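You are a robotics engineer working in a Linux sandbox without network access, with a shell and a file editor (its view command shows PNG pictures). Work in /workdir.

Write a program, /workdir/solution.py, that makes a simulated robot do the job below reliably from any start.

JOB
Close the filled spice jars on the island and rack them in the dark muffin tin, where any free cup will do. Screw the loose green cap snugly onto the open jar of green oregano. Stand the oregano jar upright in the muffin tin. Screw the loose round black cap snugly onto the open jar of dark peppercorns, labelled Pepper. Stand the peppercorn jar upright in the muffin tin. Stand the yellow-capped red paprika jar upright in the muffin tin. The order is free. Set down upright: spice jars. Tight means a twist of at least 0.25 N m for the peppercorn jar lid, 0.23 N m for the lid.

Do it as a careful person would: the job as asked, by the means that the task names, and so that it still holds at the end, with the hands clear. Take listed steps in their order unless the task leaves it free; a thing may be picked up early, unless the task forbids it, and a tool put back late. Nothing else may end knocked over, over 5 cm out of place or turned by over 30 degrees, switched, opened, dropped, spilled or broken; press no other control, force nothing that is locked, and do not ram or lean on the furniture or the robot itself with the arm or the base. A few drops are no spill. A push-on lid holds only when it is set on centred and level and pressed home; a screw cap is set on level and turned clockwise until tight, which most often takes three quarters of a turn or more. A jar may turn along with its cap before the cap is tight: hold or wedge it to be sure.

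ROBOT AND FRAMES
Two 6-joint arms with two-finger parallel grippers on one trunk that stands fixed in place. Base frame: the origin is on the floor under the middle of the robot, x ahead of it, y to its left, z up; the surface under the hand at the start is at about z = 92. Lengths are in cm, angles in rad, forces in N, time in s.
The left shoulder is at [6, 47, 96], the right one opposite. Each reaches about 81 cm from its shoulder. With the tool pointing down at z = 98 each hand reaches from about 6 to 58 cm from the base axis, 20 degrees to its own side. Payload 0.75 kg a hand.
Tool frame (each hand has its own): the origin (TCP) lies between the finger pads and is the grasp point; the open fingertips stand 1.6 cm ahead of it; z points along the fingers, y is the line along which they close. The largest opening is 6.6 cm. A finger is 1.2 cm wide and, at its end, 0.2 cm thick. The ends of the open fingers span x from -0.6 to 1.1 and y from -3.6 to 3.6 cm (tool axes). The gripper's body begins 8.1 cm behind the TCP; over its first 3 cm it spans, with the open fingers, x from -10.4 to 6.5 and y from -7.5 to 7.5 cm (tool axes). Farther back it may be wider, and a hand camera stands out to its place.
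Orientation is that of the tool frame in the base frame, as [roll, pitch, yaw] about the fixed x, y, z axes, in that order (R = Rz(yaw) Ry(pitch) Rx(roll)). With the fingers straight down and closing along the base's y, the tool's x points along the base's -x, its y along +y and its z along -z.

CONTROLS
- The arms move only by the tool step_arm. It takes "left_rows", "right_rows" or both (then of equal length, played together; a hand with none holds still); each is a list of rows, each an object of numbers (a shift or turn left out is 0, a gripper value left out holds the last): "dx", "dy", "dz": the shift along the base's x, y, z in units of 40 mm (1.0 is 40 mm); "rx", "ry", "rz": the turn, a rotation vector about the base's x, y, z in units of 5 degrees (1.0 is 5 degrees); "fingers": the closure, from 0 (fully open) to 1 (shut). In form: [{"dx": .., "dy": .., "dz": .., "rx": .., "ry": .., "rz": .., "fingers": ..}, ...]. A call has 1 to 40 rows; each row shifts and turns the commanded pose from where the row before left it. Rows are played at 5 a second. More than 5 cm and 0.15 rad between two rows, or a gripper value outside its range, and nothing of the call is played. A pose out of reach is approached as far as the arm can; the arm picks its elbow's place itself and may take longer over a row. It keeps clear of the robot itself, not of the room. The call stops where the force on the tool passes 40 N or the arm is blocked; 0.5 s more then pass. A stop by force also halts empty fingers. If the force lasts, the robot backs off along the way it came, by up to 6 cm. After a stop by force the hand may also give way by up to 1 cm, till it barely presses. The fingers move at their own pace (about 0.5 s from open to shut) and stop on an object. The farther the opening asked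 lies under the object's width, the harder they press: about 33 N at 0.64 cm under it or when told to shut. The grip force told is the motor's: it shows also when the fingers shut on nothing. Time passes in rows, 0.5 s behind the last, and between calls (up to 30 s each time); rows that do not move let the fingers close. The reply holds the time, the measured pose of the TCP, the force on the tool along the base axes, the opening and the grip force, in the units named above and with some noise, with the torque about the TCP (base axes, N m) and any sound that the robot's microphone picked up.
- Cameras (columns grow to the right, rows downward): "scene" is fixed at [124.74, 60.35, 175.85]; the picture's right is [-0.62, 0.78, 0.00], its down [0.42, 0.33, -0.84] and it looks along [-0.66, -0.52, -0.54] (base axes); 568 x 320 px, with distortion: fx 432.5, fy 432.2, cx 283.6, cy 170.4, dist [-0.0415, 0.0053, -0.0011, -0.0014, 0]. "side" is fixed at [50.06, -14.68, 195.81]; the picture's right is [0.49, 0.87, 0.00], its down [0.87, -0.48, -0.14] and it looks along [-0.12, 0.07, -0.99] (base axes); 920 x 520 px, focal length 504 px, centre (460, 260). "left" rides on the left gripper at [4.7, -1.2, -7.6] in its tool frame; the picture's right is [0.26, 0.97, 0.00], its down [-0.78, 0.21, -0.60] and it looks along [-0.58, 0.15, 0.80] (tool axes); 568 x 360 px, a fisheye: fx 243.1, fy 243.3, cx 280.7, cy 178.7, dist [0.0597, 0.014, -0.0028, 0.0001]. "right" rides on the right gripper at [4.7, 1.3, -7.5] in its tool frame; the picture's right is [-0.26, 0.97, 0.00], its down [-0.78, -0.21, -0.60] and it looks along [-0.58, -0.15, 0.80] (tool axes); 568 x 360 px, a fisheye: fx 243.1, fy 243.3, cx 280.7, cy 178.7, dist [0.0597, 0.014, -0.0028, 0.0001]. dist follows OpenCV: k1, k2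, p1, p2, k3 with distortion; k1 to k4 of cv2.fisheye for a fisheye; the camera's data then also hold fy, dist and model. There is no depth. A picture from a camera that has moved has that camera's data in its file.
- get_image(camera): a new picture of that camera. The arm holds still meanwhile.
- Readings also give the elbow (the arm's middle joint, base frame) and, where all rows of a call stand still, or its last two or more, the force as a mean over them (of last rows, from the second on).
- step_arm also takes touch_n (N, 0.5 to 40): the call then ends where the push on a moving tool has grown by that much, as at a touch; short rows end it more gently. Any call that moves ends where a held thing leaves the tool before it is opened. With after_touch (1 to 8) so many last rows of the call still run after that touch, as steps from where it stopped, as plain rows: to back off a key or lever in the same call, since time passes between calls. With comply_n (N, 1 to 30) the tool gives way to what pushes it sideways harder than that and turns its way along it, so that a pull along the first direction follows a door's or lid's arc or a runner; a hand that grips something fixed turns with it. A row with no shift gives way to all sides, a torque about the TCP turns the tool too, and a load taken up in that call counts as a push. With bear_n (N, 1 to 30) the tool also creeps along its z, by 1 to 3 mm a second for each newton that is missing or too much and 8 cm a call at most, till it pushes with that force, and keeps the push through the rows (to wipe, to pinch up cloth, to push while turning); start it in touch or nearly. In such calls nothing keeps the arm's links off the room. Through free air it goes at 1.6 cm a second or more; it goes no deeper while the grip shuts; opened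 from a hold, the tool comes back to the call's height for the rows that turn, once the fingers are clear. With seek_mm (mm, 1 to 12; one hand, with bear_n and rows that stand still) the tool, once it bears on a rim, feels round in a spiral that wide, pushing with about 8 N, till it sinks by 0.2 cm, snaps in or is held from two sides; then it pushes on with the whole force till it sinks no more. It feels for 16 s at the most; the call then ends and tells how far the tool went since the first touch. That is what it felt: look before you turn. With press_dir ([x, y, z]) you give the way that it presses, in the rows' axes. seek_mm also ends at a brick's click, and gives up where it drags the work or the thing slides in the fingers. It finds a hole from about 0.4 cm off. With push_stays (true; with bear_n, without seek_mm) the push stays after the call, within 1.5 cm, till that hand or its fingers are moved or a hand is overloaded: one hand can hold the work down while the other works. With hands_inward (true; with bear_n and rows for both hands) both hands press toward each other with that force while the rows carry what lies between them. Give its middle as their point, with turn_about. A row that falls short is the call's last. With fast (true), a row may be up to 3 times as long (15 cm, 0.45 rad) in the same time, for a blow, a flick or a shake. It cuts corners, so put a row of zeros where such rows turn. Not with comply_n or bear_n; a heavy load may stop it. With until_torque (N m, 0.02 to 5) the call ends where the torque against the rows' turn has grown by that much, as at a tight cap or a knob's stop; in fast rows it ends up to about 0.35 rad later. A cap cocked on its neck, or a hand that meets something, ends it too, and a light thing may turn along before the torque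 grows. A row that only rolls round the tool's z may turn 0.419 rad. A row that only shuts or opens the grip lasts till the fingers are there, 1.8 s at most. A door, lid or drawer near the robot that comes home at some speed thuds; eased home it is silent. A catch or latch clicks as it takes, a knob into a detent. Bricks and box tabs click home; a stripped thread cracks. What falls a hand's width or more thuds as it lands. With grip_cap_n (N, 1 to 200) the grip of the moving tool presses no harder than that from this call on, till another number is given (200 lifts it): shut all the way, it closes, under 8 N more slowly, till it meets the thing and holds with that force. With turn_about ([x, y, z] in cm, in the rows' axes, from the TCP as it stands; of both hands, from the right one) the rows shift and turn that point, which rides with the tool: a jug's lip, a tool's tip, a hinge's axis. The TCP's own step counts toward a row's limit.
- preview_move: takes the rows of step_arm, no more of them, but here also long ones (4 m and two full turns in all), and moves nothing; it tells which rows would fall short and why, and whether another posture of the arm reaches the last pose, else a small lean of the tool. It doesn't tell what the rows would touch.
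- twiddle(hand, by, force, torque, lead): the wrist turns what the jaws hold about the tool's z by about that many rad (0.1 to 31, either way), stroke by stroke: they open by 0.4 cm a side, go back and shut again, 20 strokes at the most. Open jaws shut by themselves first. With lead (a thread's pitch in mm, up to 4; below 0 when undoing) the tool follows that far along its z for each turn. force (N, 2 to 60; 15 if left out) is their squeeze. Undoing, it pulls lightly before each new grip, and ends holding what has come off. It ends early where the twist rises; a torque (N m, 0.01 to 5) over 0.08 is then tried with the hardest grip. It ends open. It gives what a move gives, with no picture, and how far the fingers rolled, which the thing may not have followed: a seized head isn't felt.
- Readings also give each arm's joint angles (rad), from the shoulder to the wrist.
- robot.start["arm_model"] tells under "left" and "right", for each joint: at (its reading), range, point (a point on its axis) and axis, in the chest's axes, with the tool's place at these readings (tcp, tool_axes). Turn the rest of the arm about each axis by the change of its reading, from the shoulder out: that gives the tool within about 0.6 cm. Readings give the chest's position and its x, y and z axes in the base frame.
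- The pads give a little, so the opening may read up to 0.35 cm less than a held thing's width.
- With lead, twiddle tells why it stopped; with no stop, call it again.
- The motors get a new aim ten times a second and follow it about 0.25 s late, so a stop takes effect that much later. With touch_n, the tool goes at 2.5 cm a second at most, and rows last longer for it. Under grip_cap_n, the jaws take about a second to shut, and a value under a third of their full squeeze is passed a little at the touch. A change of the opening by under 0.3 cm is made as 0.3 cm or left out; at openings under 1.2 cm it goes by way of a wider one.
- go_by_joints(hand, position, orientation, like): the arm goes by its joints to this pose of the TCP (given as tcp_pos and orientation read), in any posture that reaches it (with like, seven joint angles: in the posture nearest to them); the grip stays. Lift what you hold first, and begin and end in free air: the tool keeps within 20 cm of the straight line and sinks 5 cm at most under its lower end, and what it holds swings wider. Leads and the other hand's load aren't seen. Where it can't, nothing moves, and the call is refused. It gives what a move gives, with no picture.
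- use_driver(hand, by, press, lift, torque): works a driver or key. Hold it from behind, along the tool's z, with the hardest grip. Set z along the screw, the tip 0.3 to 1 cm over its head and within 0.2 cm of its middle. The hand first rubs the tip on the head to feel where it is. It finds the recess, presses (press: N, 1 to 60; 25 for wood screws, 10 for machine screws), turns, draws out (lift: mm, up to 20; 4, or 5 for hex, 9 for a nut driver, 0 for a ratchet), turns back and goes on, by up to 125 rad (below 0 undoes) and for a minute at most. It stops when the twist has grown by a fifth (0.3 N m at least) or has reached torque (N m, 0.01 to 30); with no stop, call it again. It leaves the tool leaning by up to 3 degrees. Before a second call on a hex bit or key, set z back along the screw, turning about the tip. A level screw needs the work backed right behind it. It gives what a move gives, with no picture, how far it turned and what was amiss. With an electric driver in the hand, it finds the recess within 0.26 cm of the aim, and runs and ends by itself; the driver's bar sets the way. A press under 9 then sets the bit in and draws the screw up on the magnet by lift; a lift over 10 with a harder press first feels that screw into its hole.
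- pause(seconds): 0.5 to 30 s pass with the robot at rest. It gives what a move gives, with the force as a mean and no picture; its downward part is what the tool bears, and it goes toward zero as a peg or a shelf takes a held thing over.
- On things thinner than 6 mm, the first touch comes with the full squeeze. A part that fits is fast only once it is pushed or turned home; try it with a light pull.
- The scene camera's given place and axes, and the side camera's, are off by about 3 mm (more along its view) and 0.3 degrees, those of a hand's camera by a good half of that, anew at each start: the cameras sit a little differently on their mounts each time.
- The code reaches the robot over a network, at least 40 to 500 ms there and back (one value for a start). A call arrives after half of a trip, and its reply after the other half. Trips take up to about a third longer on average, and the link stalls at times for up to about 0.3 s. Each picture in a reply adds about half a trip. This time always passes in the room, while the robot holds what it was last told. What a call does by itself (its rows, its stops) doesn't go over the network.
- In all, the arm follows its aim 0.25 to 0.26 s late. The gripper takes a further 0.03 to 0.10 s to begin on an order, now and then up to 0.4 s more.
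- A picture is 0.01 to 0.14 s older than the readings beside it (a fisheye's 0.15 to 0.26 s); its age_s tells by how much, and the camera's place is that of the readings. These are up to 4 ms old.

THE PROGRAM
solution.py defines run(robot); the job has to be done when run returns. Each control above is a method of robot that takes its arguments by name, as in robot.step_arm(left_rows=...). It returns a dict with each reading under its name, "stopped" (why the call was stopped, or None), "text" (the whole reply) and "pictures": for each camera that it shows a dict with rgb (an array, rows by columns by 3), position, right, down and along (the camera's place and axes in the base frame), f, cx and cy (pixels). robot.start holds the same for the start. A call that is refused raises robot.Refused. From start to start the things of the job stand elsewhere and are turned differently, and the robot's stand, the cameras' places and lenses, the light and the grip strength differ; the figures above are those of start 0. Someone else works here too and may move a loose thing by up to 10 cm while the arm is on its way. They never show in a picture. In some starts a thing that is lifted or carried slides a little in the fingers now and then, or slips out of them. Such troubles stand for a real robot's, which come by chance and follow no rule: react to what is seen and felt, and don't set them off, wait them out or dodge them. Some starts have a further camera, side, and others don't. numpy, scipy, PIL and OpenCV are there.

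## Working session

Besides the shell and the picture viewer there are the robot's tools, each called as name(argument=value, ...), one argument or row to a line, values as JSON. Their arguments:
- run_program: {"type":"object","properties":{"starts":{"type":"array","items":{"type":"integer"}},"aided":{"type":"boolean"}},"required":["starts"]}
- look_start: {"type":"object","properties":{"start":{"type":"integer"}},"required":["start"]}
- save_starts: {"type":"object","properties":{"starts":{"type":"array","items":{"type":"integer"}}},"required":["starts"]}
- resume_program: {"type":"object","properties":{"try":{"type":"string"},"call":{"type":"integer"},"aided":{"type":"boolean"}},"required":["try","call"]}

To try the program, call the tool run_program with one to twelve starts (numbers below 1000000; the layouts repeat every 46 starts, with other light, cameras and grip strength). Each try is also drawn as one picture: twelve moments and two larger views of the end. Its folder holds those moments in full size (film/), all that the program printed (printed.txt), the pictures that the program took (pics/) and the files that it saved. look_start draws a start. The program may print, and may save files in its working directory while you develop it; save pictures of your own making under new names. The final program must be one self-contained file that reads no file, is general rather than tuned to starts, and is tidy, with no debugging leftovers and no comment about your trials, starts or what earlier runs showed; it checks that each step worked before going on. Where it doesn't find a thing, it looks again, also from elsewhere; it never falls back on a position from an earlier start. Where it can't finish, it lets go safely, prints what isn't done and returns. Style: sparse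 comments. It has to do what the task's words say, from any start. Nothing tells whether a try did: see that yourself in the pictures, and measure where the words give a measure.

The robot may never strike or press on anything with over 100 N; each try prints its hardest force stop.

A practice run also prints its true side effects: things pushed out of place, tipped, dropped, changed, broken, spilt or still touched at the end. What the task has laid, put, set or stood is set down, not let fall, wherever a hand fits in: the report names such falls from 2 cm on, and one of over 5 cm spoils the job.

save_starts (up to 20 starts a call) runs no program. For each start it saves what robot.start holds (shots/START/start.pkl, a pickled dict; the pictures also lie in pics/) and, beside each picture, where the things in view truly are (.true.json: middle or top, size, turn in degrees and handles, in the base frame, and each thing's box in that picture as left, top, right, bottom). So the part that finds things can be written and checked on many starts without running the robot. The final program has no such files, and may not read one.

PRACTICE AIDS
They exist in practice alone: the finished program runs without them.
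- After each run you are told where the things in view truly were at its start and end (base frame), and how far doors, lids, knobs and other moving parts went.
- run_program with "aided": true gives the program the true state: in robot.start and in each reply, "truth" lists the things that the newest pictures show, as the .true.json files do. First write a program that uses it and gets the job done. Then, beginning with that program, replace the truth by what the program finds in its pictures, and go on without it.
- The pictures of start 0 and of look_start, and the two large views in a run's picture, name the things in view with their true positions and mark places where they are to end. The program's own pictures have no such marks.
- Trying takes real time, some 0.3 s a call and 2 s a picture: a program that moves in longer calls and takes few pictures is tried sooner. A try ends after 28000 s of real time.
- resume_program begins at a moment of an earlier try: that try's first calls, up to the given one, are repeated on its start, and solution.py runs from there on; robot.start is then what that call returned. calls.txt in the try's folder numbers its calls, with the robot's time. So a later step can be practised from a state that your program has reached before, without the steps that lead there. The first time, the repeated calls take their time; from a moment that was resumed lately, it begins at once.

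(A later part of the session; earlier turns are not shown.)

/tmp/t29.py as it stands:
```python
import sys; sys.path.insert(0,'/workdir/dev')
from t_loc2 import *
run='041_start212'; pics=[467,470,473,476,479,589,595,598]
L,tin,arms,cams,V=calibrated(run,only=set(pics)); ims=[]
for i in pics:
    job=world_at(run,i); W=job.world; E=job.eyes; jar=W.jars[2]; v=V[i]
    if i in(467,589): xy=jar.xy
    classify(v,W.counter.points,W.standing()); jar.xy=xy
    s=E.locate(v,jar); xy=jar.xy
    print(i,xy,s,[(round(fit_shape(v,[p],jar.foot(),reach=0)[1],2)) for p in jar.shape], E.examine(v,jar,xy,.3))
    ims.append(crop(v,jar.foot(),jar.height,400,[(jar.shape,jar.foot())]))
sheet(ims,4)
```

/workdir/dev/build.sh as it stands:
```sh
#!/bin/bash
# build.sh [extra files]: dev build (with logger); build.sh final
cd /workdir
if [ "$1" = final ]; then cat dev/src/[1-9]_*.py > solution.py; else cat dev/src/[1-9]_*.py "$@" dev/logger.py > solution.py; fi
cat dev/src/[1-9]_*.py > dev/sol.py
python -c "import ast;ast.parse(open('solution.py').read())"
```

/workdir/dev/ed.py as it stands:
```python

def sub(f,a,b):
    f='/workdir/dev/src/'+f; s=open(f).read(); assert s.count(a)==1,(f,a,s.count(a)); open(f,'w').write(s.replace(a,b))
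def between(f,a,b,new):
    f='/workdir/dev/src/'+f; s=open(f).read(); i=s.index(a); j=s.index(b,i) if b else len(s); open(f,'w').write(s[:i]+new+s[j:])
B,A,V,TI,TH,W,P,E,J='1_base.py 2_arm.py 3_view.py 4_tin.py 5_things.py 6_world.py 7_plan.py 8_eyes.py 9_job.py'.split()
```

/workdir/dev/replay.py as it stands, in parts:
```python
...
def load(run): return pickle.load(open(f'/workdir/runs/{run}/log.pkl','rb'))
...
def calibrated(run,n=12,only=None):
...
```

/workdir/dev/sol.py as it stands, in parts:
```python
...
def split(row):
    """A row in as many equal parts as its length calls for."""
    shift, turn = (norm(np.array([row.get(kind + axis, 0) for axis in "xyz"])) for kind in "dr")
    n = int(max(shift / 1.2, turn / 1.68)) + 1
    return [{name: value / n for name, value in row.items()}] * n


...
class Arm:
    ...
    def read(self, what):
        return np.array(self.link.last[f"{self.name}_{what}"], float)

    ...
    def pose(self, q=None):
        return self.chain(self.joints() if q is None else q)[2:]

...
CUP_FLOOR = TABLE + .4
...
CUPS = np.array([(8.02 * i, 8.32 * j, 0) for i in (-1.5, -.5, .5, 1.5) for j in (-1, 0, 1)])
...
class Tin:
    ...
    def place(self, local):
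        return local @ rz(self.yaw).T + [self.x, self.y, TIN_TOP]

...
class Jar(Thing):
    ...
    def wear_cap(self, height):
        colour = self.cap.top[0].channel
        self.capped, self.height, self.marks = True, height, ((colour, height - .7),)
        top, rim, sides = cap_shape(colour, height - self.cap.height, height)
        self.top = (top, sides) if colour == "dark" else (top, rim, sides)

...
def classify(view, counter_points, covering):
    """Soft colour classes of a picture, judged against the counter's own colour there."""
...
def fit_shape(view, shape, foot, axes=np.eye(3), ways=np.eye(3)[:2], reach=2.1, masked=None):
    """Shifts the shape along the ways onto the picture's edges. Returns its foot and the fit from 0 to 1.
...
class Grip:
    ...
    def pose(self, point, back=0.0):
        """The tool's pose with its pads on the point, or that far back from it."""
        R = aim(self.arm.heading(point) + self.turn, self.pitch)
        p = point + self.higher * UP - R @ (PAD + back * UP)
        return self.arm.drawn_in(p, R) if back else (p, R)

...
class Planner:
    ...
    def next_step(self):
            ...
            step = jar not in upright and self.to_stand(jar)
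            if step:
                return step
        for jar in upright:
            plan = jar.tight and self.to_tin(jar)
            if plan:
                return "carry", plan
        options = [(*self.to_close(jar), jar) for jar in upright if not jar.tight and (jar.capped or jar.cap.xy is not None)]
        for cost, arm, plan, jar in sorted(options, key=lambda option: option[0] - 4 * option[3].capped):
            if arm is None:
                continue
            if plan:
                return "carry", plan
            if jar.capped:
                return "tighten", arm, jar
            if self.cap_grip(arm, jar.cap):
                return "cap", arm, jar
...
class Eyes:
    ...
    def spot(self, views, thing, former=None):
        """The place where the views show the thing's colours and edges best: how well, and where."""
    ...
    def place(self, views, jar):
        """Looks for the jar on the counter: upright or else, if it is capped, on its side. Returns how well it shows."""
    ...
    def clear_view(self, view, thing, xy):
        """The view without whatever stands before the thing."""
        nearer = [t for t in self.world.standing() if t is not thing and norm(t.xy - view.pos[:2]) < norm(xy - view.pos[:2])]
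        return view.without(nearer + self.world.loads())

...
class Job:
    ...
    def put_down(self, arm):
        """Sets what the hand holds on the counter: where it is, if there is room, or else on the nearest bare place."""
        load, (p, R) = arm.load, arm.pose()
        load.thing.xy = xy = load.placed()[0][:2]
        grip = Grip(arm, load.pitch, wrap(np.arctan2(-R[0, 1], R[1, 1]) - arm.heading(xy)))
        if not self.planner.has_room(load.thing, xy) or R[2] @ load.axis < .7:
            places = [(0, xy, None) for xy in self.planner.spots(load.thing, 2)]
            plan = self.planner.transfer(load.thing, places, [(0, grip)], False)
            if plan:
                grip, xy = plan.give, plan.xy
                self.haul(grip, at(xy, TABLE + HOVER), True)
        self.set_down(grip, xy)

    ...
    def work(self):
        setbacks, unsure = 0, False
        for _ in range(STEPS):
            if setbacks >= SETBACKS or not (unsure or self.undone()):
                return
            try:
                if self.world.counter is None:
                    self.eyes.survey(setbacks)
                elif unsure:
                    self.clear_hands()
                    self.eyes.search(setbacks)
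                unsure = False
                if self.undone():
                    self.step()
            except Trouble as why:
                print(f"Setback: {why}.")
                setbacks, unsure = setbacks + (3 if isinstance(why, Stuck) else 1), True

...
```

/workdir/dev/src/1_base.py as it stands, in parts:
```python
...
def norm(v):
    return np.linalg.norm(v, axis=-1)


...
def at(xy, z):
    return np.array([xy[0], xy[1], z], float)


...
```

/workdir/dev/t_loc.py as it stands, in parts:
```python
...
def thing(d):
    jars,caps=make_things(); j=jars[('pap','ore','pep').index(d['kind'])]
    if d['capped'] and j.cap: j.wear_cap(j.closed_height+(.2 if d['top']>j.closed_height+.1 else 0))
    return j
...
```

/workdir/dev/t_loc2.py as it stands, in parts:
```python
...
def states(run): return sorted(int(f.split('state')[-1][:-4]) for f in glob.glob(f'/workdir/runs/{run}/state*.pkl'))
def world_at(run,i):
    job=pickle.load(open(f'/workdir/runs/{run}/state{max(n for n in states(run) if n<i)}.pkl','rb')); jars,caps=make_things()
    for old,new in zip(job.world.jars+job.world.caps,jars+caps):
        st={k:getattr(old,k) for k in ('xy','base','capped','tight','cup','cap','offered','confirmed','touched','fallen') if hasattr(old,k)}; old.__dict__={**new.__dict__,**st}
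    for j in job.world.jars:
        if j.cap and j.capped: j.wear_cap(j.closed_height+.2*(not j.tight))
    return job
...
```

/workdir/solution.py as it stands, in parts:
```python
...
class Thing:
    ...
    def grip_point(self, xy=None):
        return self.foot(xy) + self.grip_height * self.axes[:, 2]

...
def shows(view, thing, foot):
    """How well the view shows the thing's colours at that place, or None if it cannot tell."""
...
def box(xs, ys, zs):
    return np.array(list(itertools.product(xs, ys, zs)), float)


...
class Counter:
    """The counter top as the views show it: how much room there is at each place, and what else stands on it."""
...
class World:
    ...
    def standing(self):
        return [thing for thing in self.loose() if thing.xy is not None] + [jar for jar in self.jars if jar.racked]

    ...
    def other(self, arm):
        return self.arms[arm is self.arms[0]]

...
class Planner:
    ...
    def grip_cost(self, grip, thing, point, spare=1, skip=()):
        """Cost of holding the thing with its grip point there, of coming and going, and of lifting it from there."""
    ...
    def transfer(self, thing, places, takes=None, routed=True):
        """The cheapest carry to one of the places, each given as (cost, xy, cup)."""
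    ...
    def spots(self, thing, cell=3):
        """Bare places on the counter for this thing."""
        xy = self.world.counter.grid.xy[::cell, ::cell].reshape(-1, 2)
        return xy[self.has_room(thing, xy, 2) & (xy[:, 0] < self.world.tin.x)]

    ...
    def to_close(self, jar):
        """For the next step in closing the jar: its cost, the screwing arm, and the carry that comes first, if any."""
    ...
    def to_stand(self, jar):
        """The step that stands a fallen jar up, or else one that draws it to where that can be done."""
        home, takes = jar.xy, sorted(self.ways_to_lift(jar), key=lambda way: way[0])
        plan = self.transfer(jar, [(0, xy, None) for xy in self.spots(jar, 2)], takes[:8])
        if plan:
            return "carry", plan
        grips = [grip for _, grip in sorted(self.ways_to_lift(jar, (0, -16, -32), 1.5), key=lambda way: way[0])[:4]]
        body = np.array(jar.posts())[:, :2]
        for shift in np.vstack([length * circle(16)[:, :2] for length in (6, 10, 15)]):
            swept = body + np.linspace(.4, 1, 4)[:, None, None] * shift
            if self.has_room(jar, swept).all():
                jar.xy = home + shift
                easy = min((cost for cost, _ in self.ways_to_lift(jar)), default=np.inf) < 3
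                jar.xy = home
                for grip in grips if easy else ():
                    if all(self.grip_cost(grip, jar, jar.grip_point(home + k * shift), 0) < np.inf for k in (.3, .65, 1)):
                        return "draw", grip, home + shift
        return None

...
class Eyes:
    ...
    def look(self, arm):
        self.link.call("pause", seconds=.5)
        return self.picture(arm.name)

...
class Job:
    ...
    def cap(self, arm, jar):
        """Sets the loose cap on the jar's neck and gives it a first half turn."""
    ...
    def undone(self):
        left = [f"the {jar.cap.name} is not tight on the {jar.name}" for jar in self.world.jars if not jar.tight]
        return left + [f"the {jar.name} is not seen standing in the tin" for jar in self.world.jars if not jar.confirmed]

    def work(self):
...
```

View /tmp/m1.png

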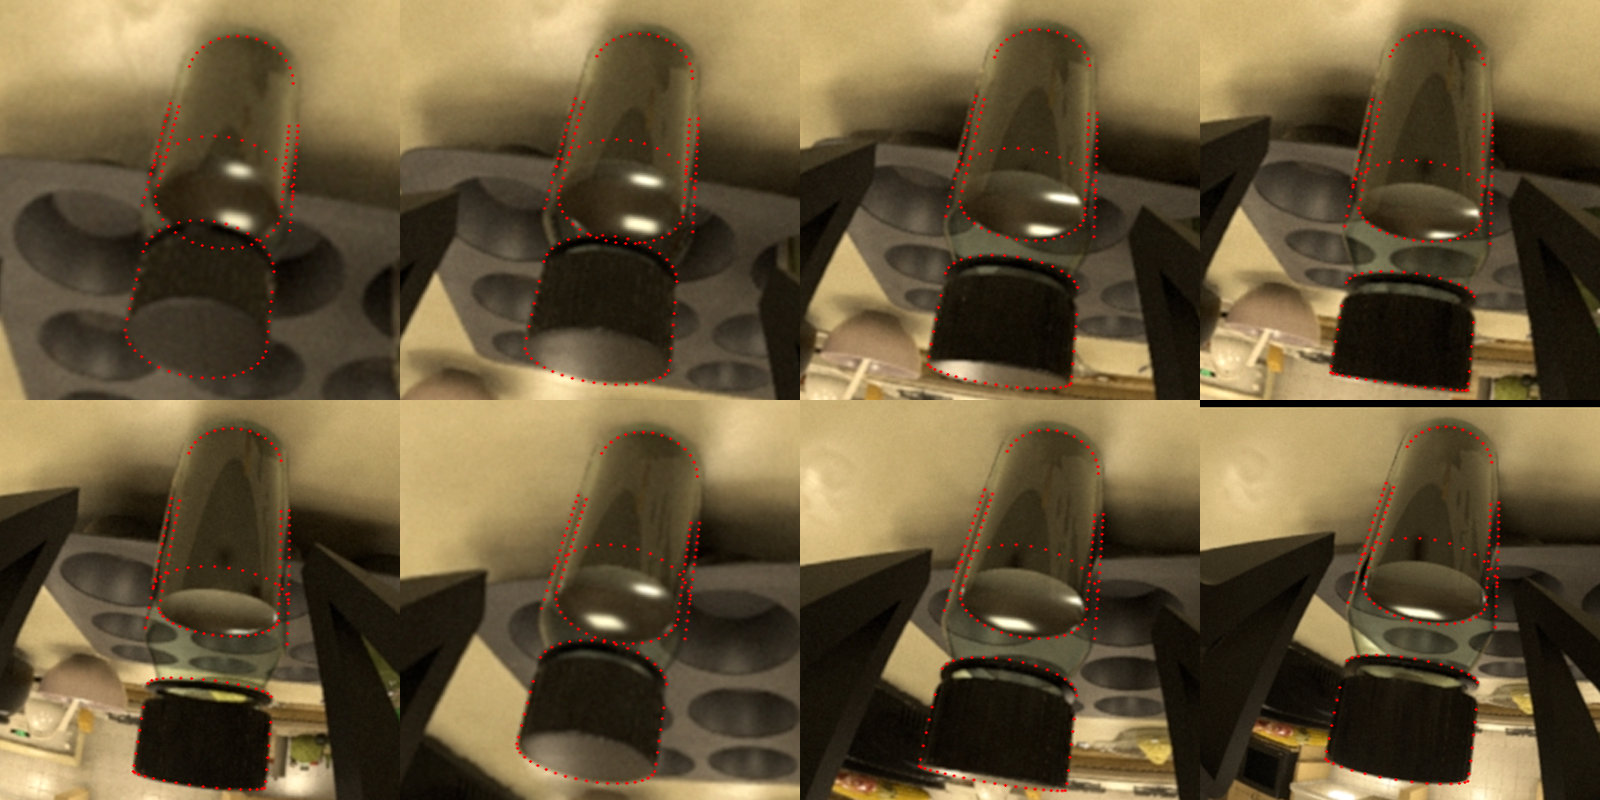

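```bash
cd /workdir/dev && cat > /tmp/t31.py <<'EOF'
import sys; sys.path.insert(0,'/workdir/dev')
from t_loc2 import *
import gc
rows=[]; worst=[]
for f in sorted(glob.glob('/workdir/runs/*/details.txt')):
    run=f.split('/')[-2]
    if run[:3] not in ('037','038','039','040','041'): continue
    lines=[l.split() for l in open(f)]; S=states(run)
    st=[int(w[0][1:]) for w in lines if w[1]=='stands' and w[2]=='pep'][:1]
    L,tin,arms,cams,V=calibrated(run,only=set(range(S[0]+1))|set(st))
    job=world_at(run,S[0]+1); W=job.world; E=job.eyes; views=[v for i,v in V.items() if i<=S[0]]
    for v in views: classify(v,W.counter.points,[])
    jar=W.jars[2]; old=jar.xy; jar.xy=None; W.caps[1].xy=None
    sc,xy=E.spot(views,jar); worst.append((round(sc,2),round(float(norm(xy-old)),1),run))
    for i in st:
        later=[n for n in S if n>i]
        job=world_at(run,i); W=job.world; E=job.eyes; jar=W.jars[2]; v=V[i]; jar.wear_cap(jar.closed_height); jar.base=CUP_FLOOR
        cup=int([w for w in open(f'/workdir/runs/{run}/printed.txt').read().split() if w.startswith('pep') and '=' in w][-1].split('=')[1])
        P=W.tin.place(CUPS); r=[]
        for k in np.argsort(norm(P-P[cup]))[:4]:
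            if k in [j.cup for j in W.jars[:2]]: r.append((0,0)); continue
            cv=E.clear_view(v,jar,P[k][:2]); r.append([fit_shape(cv,sh,at(P[k],CUP_FLOOR),reach=1.05)[1] for sh in (jar.top,jar.top+jar.body[-1:])])
        rows.append((run,*r[0],*np.max(r[1:],0)))
    del L,V,views; gc.collect()
print(sorted(worst)[:6]); print(sorted(worst,key=lambda w:-w[1])[:6])
A=np.array([r[1:] for r in rows]); print(len(A)); print(np.percentile(A,[0,5,10,25,50,90,100],axis=0))
for r in sorted(rows,key=lambda r:r[2])[:6]: print(r[0],np.array(r[1:]))
EOF
(ulimit -v 2800000; time timeout 560 python /tmp/t31.py)
```

```text
[(np.float64(0.19), 0.0, '038_start223'), (np.float64(0.2), 0.0, '041_start242'), (np.float64(0.21), 0.1, '040_start242'), (np.float64(0.22), 0.1, '039_start239'), (np.float64(0.23), 0.3, '039_start236'), (np.float64(0.24), 0.8, '041_start212')]
[(np.float64(0.26), 1.2, '037_start212'), (np.float64(0.24), 0.8, '041_start212'), (np.float64(0.25), 0.7, '038_start212'), (np.float64(0.38), 0.6, '038_start206'), (np.float64(0.36), 0.4, '039_start234'), (np.float64(0.32), 0.3, '037_start210')]
51
[[0.08 0.19 0.03 0.  ]
 [0.13 0.22 0.06 0.03]
 [0.26 0.23 0.08 0.05]
 [0.31 0.36 0.15 0.11]
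 [0.47 0.49 0.18 0.17]
 [0.63 0.61 0.33 0.27]
 [0.67 0.68 0.44 0.35]]
038_start227 [0.53 0.19 0.12 0.08]
041_start242 [0.16 0.2  0.26 0.22]
039_start233 [0.22 0.21 0.25 0.23]
038_start228 [0.08 0.22 0.31 0.24]
039_start238 [0.32 0.23 0.24 0.16]
039_start235 [0.11 0.23 0.19 0.23]
real	1m31.153s
user	1m24.404s
sys	0m3.072s
```

```bash
cd /workdir && cp -r dev/src dev/src_v10 && dev/build.sh final && python - <<'EOF'
import ast,re,collections,tokenize,io
s=open('solution.py').read(); t=ast.parse(s)
words=collections.Counter(tok.string for tok in tokenize.generate_tokens(io.StringIO(s).readline) if tok.type==1)
strs=set(re.findall(r'"(\w+)"',s))
print('once:',[w for n in ast.walk(t) for w in ([n.name] if isinstance(n,(ast.FunctionDef,ast.ClassDef)) else [n.id] if isinstance(n,ast.Name) and isinstance(n.ctx,ast.Store) else [n.attr] if isinstance(n,ast.Attribute) and isinstance(n.ctx,ast.Store) else [a.asname or a.name for a in n.names] if isinstance(n,(ast.Import,ast.ImportFrom)) else []) if words[w]<2 and w not in strs])
for f in ast.walk(t):
    if isinstance(f,ast.FunctionDef):
        st={n.id for n in ast.walk(f) if isinstance(n,ast.Name) and isinstance(n.ctx,ast.Store)}|{a.arg for a in f.args.args}
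        ld={n.id for n in ast.walk(f) if isinstance(n,ast.Name) and isinstance(n.ctx,ast.Load)}
        if st-ld-{'_','self'}: print('unused',f.name,st-ld-{'_','self'})
import builtins
defined={n.name for n in ast.walk(t) if isinstance(n,(ast.FunctionDef,ast.ClassDef))}|{n.id for n in ast.walk(t) if isinstance(n,ast.Name) and isinstance(n.ctx,ast.Store)}|{a.arg for n in ast.walk(t) if isinstance(n,ast.arguments) for a in n.args+n.kwonlyargs+[x for x in(n.vararg,n.kwarg) if x]}|{a.asname or a.name for n in ast.walk(t) if isinstance(n,(ast.Import,ast.ImportFrom)) for a in n.names}|{n.name for n in ast.walk(t) if isinstance(n,ast.ExceptHandler)}
print('undefined',{n.id for n in ast.walk(t) if isinstance(n,ast.Name)}-defined-set(dir(builtins)))
L=s.split('\n'); print(len(L),'long:',[(i+1,len(l)) for i,l in enumerate(L) if len(l)>122])
print('\n'.join(tok.string for tok in tokenize.generate_tokens(io.StringIO(s).readline) if tok.type==tokenize.COMMENT))
EOF
grep -n "open(\|pickle\|truth\|print(" solution.py; cat dev/src/2_arm.py
```

```text
once: ['__post_init__']
unused edge {'eye'}
unused next_step {'cost'}
unused put_down {'p'}
undefined set()
2116 long: [(657, 124), (879, 123), (945, 123), (1331, 124), (1349, 125), (1515, 123), (1557, 123), (1573, 125)]
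# ---------------------------------------------------------------- arms
# Joints: waist, shoulder, elbow, forearm roll, wrist pitch, tool roll.
# lag of a joint behind its aim, from friction
# N m per rad
# true minus read joint angles
# ---------------------------------------------------------------- pictures
# the right hand's camera in its tool frame; the left one is its mirror image
# ---------------------------------------------------------------- the tin
# a grazing view errs far
# the outline's near side often looks darker than the top
# a shift by one cup fits nearly as well
# ---------------------------------------------------------------- jars and caps
# Mixes of log RGB that are low on a thing of that colour and high around it.
# outside or inside
# radius of its cross-section
# colours along its axis: (colour, height)
# edges
# those edges that do not show against the tin
# where it was last seen from close by, or left
# where its top points if it lies on its side; xy is then under its grip point
# its edges as seen from straight above
# its cap has been brought to its neck
# strokes that met resistance without coming tight
# it has been seen standing in its cup
# as it looked when it was set down
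# a black cap shines grey
# ---------------------------------------------------------------- free space
# the foot as the hand's camera has it
# ---------------------------------------------------------------- planning
# where a held thing's axis crosses the pads, in the tool frame
# how the hand is turned as it sets a cap on, and how far it then turns it
# of a carried thing over what is under it
# of the fingers' heading, from the arm's own
# about the jar's axis
# ---------------------------------------------------------------- looking
# pitches and rolls of the hand, in degrees
# a parked arm may have hidden the tin from a fixed camera
# its colours may not show against the tin
# a level view says little about distance
# the label has to have moved along
# ---------------------------------------------------------------- the job
# N m as the wrist reads it, with about 0.1 of its own friction
# stroke by stroke, where the jar turns in the steadying hand before that
# inner radius of a cap
# a stretched arm reads its own friction as a large force
# the hand creeps as it shuts, partly with the thing
2098:                print(f"Setback: {why}.")
2106:                print(f"While letting go: {why}.")
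2115:        print("Not done: " + "; ".join(job.undone()) + "." if job.undone() else "All three jars are closed and racked.")
# ---------------------------------------------------------------- arms

# Joints: waist, shoulder, elbow, forearm roll, wrist pitch, tool roll.
JOINT_LOW = np.array([-3.0, -1.75, 0.55, -3.0, -1.75, -2.95])
JOINT_HIGH = np.array([3.0, 1.17, 2.95, 3.0, 2.15, 2.95])
PLAY = np.array([.002, .016, .006, .002, .004, .002])  # lag of a joint behind its aim, from friction
STIFFNESS = np.array([150, 130, 330, np.inf, 70, np.inf])  # N m per rad
SHORT = "out of reach"


def split(row):
    """A row in as many equal parts as its length calls for."""
    shift, turn = (norm(np.array([row.get(kind + axis, 0) for axis in "xyz"])) for kind in "dr")
    n = int(max(shift / 1.2, turn / 1.68)) + 1
    return [{name: value / n for name, value in row.items()}] * n


def line(start, end, step):
    """Poses on the straight way from one pose to another, without the first."""
    (a, A), (b, B) = start, end
    turn = rotvec(B @ A.T)
    n = int(max(1, np.ceil(norm(b - a) / step), np.ceil(norm(turn) / .125)))
    return [(a + (b - a) * t, rot(turn * t) @ A) for t in np.arange(1, n + 1) / n]


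def halved(path):
    """The same way in twice as many steps."""
    return path[:1] + [q for a, b in zip(path, path[1:]) for q in ((a + b) / 2, b)]


class Link:
    """The robot's calls, with the newest readings."""

    def __init__(self, robot):
        self.robot = robot
        self.last = robot.start

    def call(self, name, **args):
        try:
            reply = getattr(self.robot, name)(**args)
        except self.robot.Refused as why:
            raise Trouble(f"{name} was refused: {why}")
        if "left_tcp_pos" in reply:
            self.last = reply
        return reply


class Arm:
    def __init__(self, link, name):
        self.link, self.name = link, name
        model = link.last["arm_model"][name]
        points = np.array(model["point"])
        upper = points[3] - points[1]
        self.shoulder = points[1] + link.last["chest position"]
        self.lengths = norm(np.array([upper, points[5] - points[3], model["tcp"] - points[5]]))
        self.bend = np.arctan2(upper @ np.cross(model["axis"][1], UP), upper[2]) - model["at"][1]
        g = np.sign(model["axis"][0][2])
        self.signs = np.array([g, 1, 1, g, 1, g])
        self.side = np.sign(self.shoulder[1])
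        self.home = self.read("joint angles")
        self.zero = np.zeros(6)  # true minus read joint angles
        self.play = np.zeros(6)
        self.load = None

    def read(self, what):
        return np.array(self.link.last[f"{self.name}_{what}"], float)

    def opening(self):
        return float(self.read("opening"))

    def force(self):
        return self.read("mean force" if f"{self.name}_mean force" in self.link.last else "ft_force")

    def joints(self):
        return self.read("joint angles")[[0, 1, 3, 4, 5, 6]] * self.signs + self.zero

    def chain(self, q):
        """Elbow, wrist, TCP and tool axes."""
        waist = rz(q[0])
        elbow = self.shoulder + waist @ ry(q[1] + self.bend)[:, 2] * self.lengths[0]
        fore = waist @ ry(q[1] + q[2])
        wrist = elbow + fore[:, 2] * self.lengths[1]
        R = fore @ rz(q[3]) @ ry(q[4]) @ rz(q[5])
        return elbow, wrist, wrist + R[:, 2] * self.lengths[2], R

    def pose(self, q=None):
        return self.chain(self.joints() if q is None else q)[2:]

    def solve(self, p, R, ease=1e-6):
        """Joint angles for a pose, with the forearm rolled least. Ease spares it the swing past a straight wrist."""
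        a, b, c = self.lengths
        w = p - R[:, 2] * c - self.shoulder
        d = np.clip(norm(w), 1, a + b - .01)
        q0 = np.arctan2(w[1], w[0])
        q1 = np.arccos(w[2] / norm(w)) - np.arccos((a * a + d * d - b * b) / (2 * a * d)) - self.bend
        q2 = np.arccos((d * d - a * a - b * b) / (2 * a * b)) + self.bend
        M = (rz(q0) @ ry(q1 + q2)).T @ R
        q3 = np.arctan(M[1, 2] * M[0, 2] / (M[0, 2] ** 2 + ease))
        M = rz(-q3) @ M
        return np.array([q0, q1, q2, q3, np.arctan2(M[0, 2], M[2, 2]), np.arctan2(M[1, 0], M[1, 1])])

    @staticmethod
    def allows(q, slack=0.0):
        return bool(np.all(q > JOINT_LOW - slack * np.eye(6)[2]) and np.all(q < JOINT_HIGH))

    def heading(self, p):
        return np.arctan2(p[1] - self.shoulder[1], p[0] - self.shoulder[0])

    def reach(self, p):
        return norm(np.asarray(p)[..., :2] - self.shoulder[:2])

    def polar(self, heading, radius, z):
        return at(self.shoulder[:2] + radius * np.array([np.cos(heading), np.sin(heading)]), z)

    def slack(self, limit=1):
        """How far the motors' aim lies from the joints, judged by the torque they spend."""
        q = self.joints()
        elbow, wrist, _, _ = self.chain(q)
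        F, across = self.force() / 100, rz(q[0])[:, 1]
        about_shoulder = np.cross(wrist - self.shoulder, F)
        pitch_axis = (rz(q[0]) @ ry(q[1] + q[2]) @ rz(q[3]))[:, 1]
        torque = np.array([about_shoulder[2], about_shoulder @ across - .35, np.cross(wrist - elbow, F) @ across,
                           0, self.read("moment") @ pitch_axis, 0])
        return np.where(np.isfinite(STIFFNESS), np.clip(-torque / STIFFNESS, -limit * PLAY, limit * PLAY), self.play)

    def send(self, rows, **options):
        rows = [part for row in rows for part in split(row)]
        for i in range(0, len(rows), 40):
            reply = self.link.call("step_arm", **{f"{self.name}_rows": rows[i:i + 40]}, **options)
            if reply["stopped"] or SHORT in reply["text"]:
                return reply["stopped"] or SHORT
        return None

    def row(self, q0, q1):
        (a, A), (b, B) = self.pose(q0 - self.zero), self.pose(q1 - self.zero)
        values = [*(b - a) / 4, *rotvec(B @ A.T) / (5 * DEG)]
        return dict(zip(("dx", "dy", "dz", "rx", "ry", "rz"), map(float, values)))

    def rows(self, path):
        """Rows for joint waypoints, leading each joint by its play."""
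        self.play = self.slack()
        q, rows = path[0], []
        for ahead in path[1:]:
            before = q + self.play
            self.play = np.clip(self.play + np.where(abs(ahead - q) > .0015, np.sign(ahead - q), 0), -PLAY, PLAY)
            q = ahead
            rows.append(self.row(before, q + self.play))
        return rows

    def follow(self, path):
        """Plays joint waypoints. Where a row falls short, as it may with the wrist straight, goes on from there."""
        for _ in range(5):
            stopped = self.send(self.rows(path))
            if stopped != SHORT:
                break
            q = self.joints()
            ahead = path[min(norm((path - q)[:, [0, 1, 2, 4]]).argmin() + 1, len(path) - 1):]
            path = [*np.linspace(q, ahead[0], 6), *ahead[1:]]
        return stopped

    def arc(self, q0, q1, bulge=(0, 0), step=3.0):
        """Poses on an arc round the shoulder, whose middle is pushed aside by the bulge."""
        ends = np.array([[self.heading(p), self.reach(p), p[2]] for p, _ in (self.pose(q0), self.pose(q1))])

        def waypoint(t):
            p = self.polar(*ends[0] + t * (ends[1] - ends[0])) + at(bulge, 0) * np.sin(np.pi * t)
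            plain, R = self.pose(q0 + t * (q1 - q0))
            return p, rz(self.heading(p) - self.heading(plain)) @ R

        poses = [waypoint(t) for t in np.linspace(0, 1, 5)]
        n = 4 * max(max(norm(b - a) / step, norm(rotvec(B @ A.T)) / .11) for (a, A), (b, B) in zip(poses, poses[1:]))
        return [waypoint(t) for t in np.linspace(0, 1, int(n) + 2)]

    def through(self, poses, step=3.6):
        """Joint waypoints along the poses."""
        between = [pose for pair in zip(poses, poses[1:]) for pose in line(*pair, step)][:-1]
        return [self.solve(*poses[0]), *(self.solve(*pose, ease=2e-3) for pose in between), self.solve(*poses[-1])]

    def swing_to(self, q):
        self.follow(self.through(self.arc(self.joints(), q)))

    def drawn_in(self, p, R):
        """The pose itself, or if it is beyond an easy reach, the same drawn in towards the shoulder."""
        w = p - R[:, 2] * self.lengths[2] - self.shoulder
        excess = norm(w[:2]) - np.sqrt(max(58.6 ** 2 - w[2] ** 2, 0))
        return p - max(excess, 0) * at(unit(w[:2]), 0), R

    def rest(self):
        heading = self.side * 25 * DEG
        return self.polar(heading, 25, TABLE + 24), aim(heading, DOWN)

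    def park(self):
        self.swing_to(self.solve(*self.rest()))

    def untwist(self):
        """Turns a forearm that has rolled over back again. The tool ends where it is."""
        self.link.call("go_by_joints", hand=self.name, position=self.read("tcp_pos").tolist(),
                       orientation=self.read("orientation").tolist(), like=self.home.tolist())

    def move(self, p, R, step=2.0):
        return self.follow(self.through([self.pose(), (p, R)], step))

    def settle(self, p, R, within=.13, tries=7):
        for _ in range(tries):
            a, A = self.pose()
            if norm((p - a) * [1, 1, .5]) < within and norm(rotvec(R @ A.T)) < 4 * within * DEG:
                return
            self.move(p, R)

    def roll(self, angle, step, **options):
        """Turns the tool about its own axis."""
        turn = self.pose(self.joints() - self.zero)[1][:, 2] * step / (5 * DEG)
        return self.send([dict(zip(("rx", "ry", "rz"), map(float, turn)))] * round(angle / step), **options)

    def relax(self):
        """Brings the aim back to where the arm is, so that it neither creeps nor presses."""
        q = self.joints()
        self.send([self.row(q + self.slack(4), q), {}])
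        self.play[:] = 0

    def fingers(self, closure):
        self.send([{"fingers": float(closure)}, {}])
        return self.opening()
```

```bash
cd /workdir/dev && python - <<'EOF'
import sys; sys.path.insert(0,'/workdir/dev')
from ed import *
sub(J,"        load, (p, R) = arm.load, arm.pose()\n        load.thing.xy","        load, R = arm.load, arm.pose()[1]\n        load.thing.xy")
sub(P,"        for cost, arm, plan, jar in sorted(options","        for _, arm, plan, jar in sorted(options")
sub(J,'''            except Trouble as why:
                print(f"Setback''','''            except (Trouble, ValueError) as why:
                print(f"Setback''')
EOF
./build.sh final; awk 'length>120 {print FILENAME":"FNR": "$0}' src/*.py
```

```text
src/4_tin.py:47:     Edges speak for a place; rims that are in sight but not there speak against it, by the doubt, as does bright counter.
src/5_things.py:37:         heights = np.arange(self.low, self.high, .35 / np.clip(2 * gap / norm(eye), .1, 1))[:99 * (gap > 1.5 * self.radius)]
src/5_things.py:167:                   cap=green, closed_height=10.35, mouth=(Ring("olive", 1.33, 8.1, "all"), Ring("grey", 1.33, 8.1, "all")))
src/6_world.py:8:                   *[box((x,), (-2.1, 2.1), (z,)) for x, z in ((-10.2, -9.7), (-11.3, -12), (-6.3, -11.4), (-7.5, -14.2))]])
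src/6_world.py:74:         top = cv2.fillConvexPoly(np.zeros(bare.shape, np.uint8), cv2.convexHull(cv2.findNonZero(bare.astype(np.uint8))), 1)
src/7_plan.py:145:                           for (a, take), (b, xy, cup) in itertools.product(takes, places)), key=lambda option: option[0])
src/7_plan.py:178:         """The cups that the jar can be stood in, each with its cost, which counts the later jars too, and the grip's."""
src/7_plan.py:284:                     if all(self.grip_cost(grip, jar, jar.grip_point(home + k * shift), 0) < np.inf for k in (.3, .65, 1)):
src/7_plan.py:292:             places = [(max(0, 25 - norm(xy - jar.xy)) / 2, xy, None) for xy in self.spots(other) if norm(xy - other.xy) > 6]
src/7_plan.py:310:         options = [(*self.to_close(jar), jar) for jar in upright if not jar.tight and (jar.capped or jar.cap.xy is not None)]
src/8_eyes.py:55:         """The tin as the fixed cameras have it. If they are unsure, and at every other attempt, the hands look for it."""
src/8_eyes.py:147:                     best = max(best, (score * np.mean([fit for fit, _ in fits[:3]]), fits[0][1]), key=lambda pair: pair[0])
src/8_eyes.py:165:         """Looks for the jar on the counter: upright or else, if it is capped, on its side. Returns how well it shows."""
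src/8_eyes.py:189:         """Looks for the jar in the cups near xy, then on the counter. If it is not seen, the nearest cup is kept clear."""
src/8_eyes.py:205:         nearer = [t for t in self.world.standing() if t is not thing and norm(t.xy - view.pos[:2]) < norm(xy - view.pos[:2])]
src/9_job.py:367:         return left + [f"the {jar.name} is not seen standing in the tin" for jar in self.world.jars if not jar.confirmed]
```

```bash
cd /workdir/dev && python - <<'EOF'
import sys; sys.path.insert(0,'/workdir/dev')
from ed import *
sub(TI,"Edges speak for a place; rims that are in sight but not there speak against it, by the doubt, as does bright counter.","Edges speak for a place. Bright counter speaks against it, and so do missing rims, by the doubt.")
sub(TH,'''        heights = np.arange(self.low, self.high, .35 / np.clip(2 * gap / norm(eye), .1, 1))[:99 * (gap > 1.5 * self.radius)]
''','''        high = self.high if gap > 1.5 * self.radius else self.low
        heights = np.arange(self.low, high, .35 / np.clip(2 * gap / norm(eye), .1, 1))
''')
sub(TH,'''                  cap=green, closed_height=10.35, mouth=(Ring''','''                  cap=green, closed_height=10.35,
                  mouth=(Ring''')
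sub(W,'''                  *[box((x,), (-2.1, 2.1), (z,)) for x, z in''','''                  *[box((x,), (-2.1, 2.1), (z,))
                    for x, z in''')
sub(W,'''        top = cv2.fillConvexPoly(np.zeros(bare.shape, np.uint8), cv2.convexHull(cv2.findNonZero(bare.astype(np.uint8))), 1)
        self.inside = ndimage.distance_transform_edt(top)
''','''        outline = cv2.convexHull(cv2.findNonZero(bare.astype(np.uint8)))
        self.inside = ndimage.distance_transform_edt(cv2.fillConvexPoly(np.zeros(bare.shape, np.uint8), outline, 1))
''')
sub(P,'''                          for (a, take), (b, xy, cup) in itertools.product(takes, places)), key=lambda option: option[0])''','''                          for a, take in takes for b, xy, cup in places), key=lambda option: option[0])''')
sub(P,"The cups that the jar can be stood in, each with its cost, which counts the later jars too, and the grip's.","The cups that the jar can be stood in, each with its cost (the later jars' included) and the grip's.")
sub(P,'''                for grip in grips if easy else ():
                    if all(self.grip_cost(grip, jar, jar.grip_point(home + k * shift), 0) < np.inf for k in (.3, .65, 1)):
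''','''                way = [jar.grip_point(home + k * shift) for k in (.3, .65, 1)]
                for grip in grips if easy else ():
                    if all(self.grip_cost(grip, jar, point, 0) < np.inf for point in way):
''')
sub(P,'''            places = [(max(0, 25 - norm(xy - jar.xy)) / 2, xy, None) for xy in self.spots(other) if norm(xy - other.xy) > 6]
            plan = self.transfer(other, places)
''','''            spots = [xy for xy in self.spots(other) if norm(xy - other.xy) > 6]
            plan = self.transfer(other, [(max(0, 25 - norm(xy - jar.xy)) / 2, xy, None) for xy in spots])
''')
sub(P,'''        options = [(*self.to_close(jar), jar) for jar in upright if not jar.tight and (jar.capped or jar.cap.xy is not None)]
''','''        closable = [jar for jar in upright if not jar.tight and (jar.capped or jar.cap.xy is not None)]
        options = [(*self.to_close(jar), jar) for jar in closable]
''')
sub(E,"The tin as the fixed cameras have it. If they are unsure, and at every other attempt, the hands look for it.","The tin as the fixed cameras have it. If they are unsure, and at every other attempt, the hands look.")
sub(E,'''                    best = max(best, (score * np.mean([fit for fit, _ in fits[:3]]), fits[0][1]), key=lambda pair: pair[0])
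''','''                    score *= np.mean([fit for fit, _ in fits[:3]])
                    best = max(best, (score, fits[0][1]), key=lambda pair: pair[0])
''')
sub(E,"Looks for the jar on the counter: upright or else, if it is capped, on its side. Returns how well it shows.","Looks for the jar on the counter, upright or, if it is capped, on its side. Returns how well it shows.")
sub(E,"Looks for the jar in the cups near xy, then on the counter. If it is not seen, the nearest cup is kept clear.","Looks for the jar in the cups near xy, then on the counter. If unseen, the nearest cup is kept clear.")
sub(E,'''        nearer = [t for t in self.world.standing() if t is not thing and norm(t.xy - view.pos[:2]) < norm(xy - view.pos[:2])]
''','''        eye = view.pos[:2]
        nearer = [t for t in self.world.standing() if t is not thing and norm(t.xy - eye) < norm(xy - eye)]
''')
sub(J,'''        left = [f"the {jar.cap.name} is not tight on the {jar.name}" for jar in self.world.jars if not jar.tight]
        return left + [f"the {jar.name} is not seen standing in the tin" for jar in self.world.jars if not jar.confirmed]
''','''        jars = self.world.jars
        return ([f"the {jar.cap.name} is not tight on the {jar.name}" for jar in jars if not jar.tight]
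                + [f"the {jar.name} is not seen standing in the tin" for jar in jars if not jar.confirmed])
''')
EOF
grep -n "self.transfer(" src/*.py | cut -c1-170; grep -n "planner.transfer(" src/*.py | cut -c1-170; ./build.sh final; awk 'length>120' src/*.py | wc -l; (ulimit -v 2500000; timeout 500 python /tmp/t29.py | cut -c1-40); cp ../solution.py final_v10.py; rm -rf src_v10; cp -r src src_v10
```

```text
src/7_plan.py:202:        best = self.transfer(jar, cups)
src/7_plan.py:212:                onward = self.transfer(jar, cups, [way for way in self.ways_to_take(jar) if way[1].arm is arm])
src/7_plan.py:216:        relay = self.transfer(jar, relays, takes)
src/7_plan.py:253:                plan = self.transfer(jar, list(itertools.islice((p for p in places if p[0] < np.inf), 40)), takes)
src/7_plan.py:267:        return self.transfer(cap, places) or self.transfer(cap, nearer)
src/7_plan.py:272:        plan = self.transfer(jar, [(0, xy, None) for xy in self.spots(jar, 2)], takes[:8])
src/7_plan.py:294:            plan = self.transfer(other, [(max(0, 25 - norm(xy - jar.xy)) / 2, xy, None) for xy in spots])
src/9_job.py:343:            plan = self.planner.transfer(load.thing, places, [(0, grip)], False)
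0
467 [45.24 27.03] 0.28000000000000114 [0
470 [45.24 27.07] 0.03500000000000014 [-
473 [45.22 27.08] 0.02121320343559723 [-
476 [45.32 27.05] 0.10594810050208683 [0
479 [45.26 27.1 ] 0.08200609733428227 [0
589 [45.23 27.13] 1.686253243139952 [0.1
595 [45.22 27.13] 0.015000000000000568 [
598 [45.24 27.14] 0.024999999999997156 [
```

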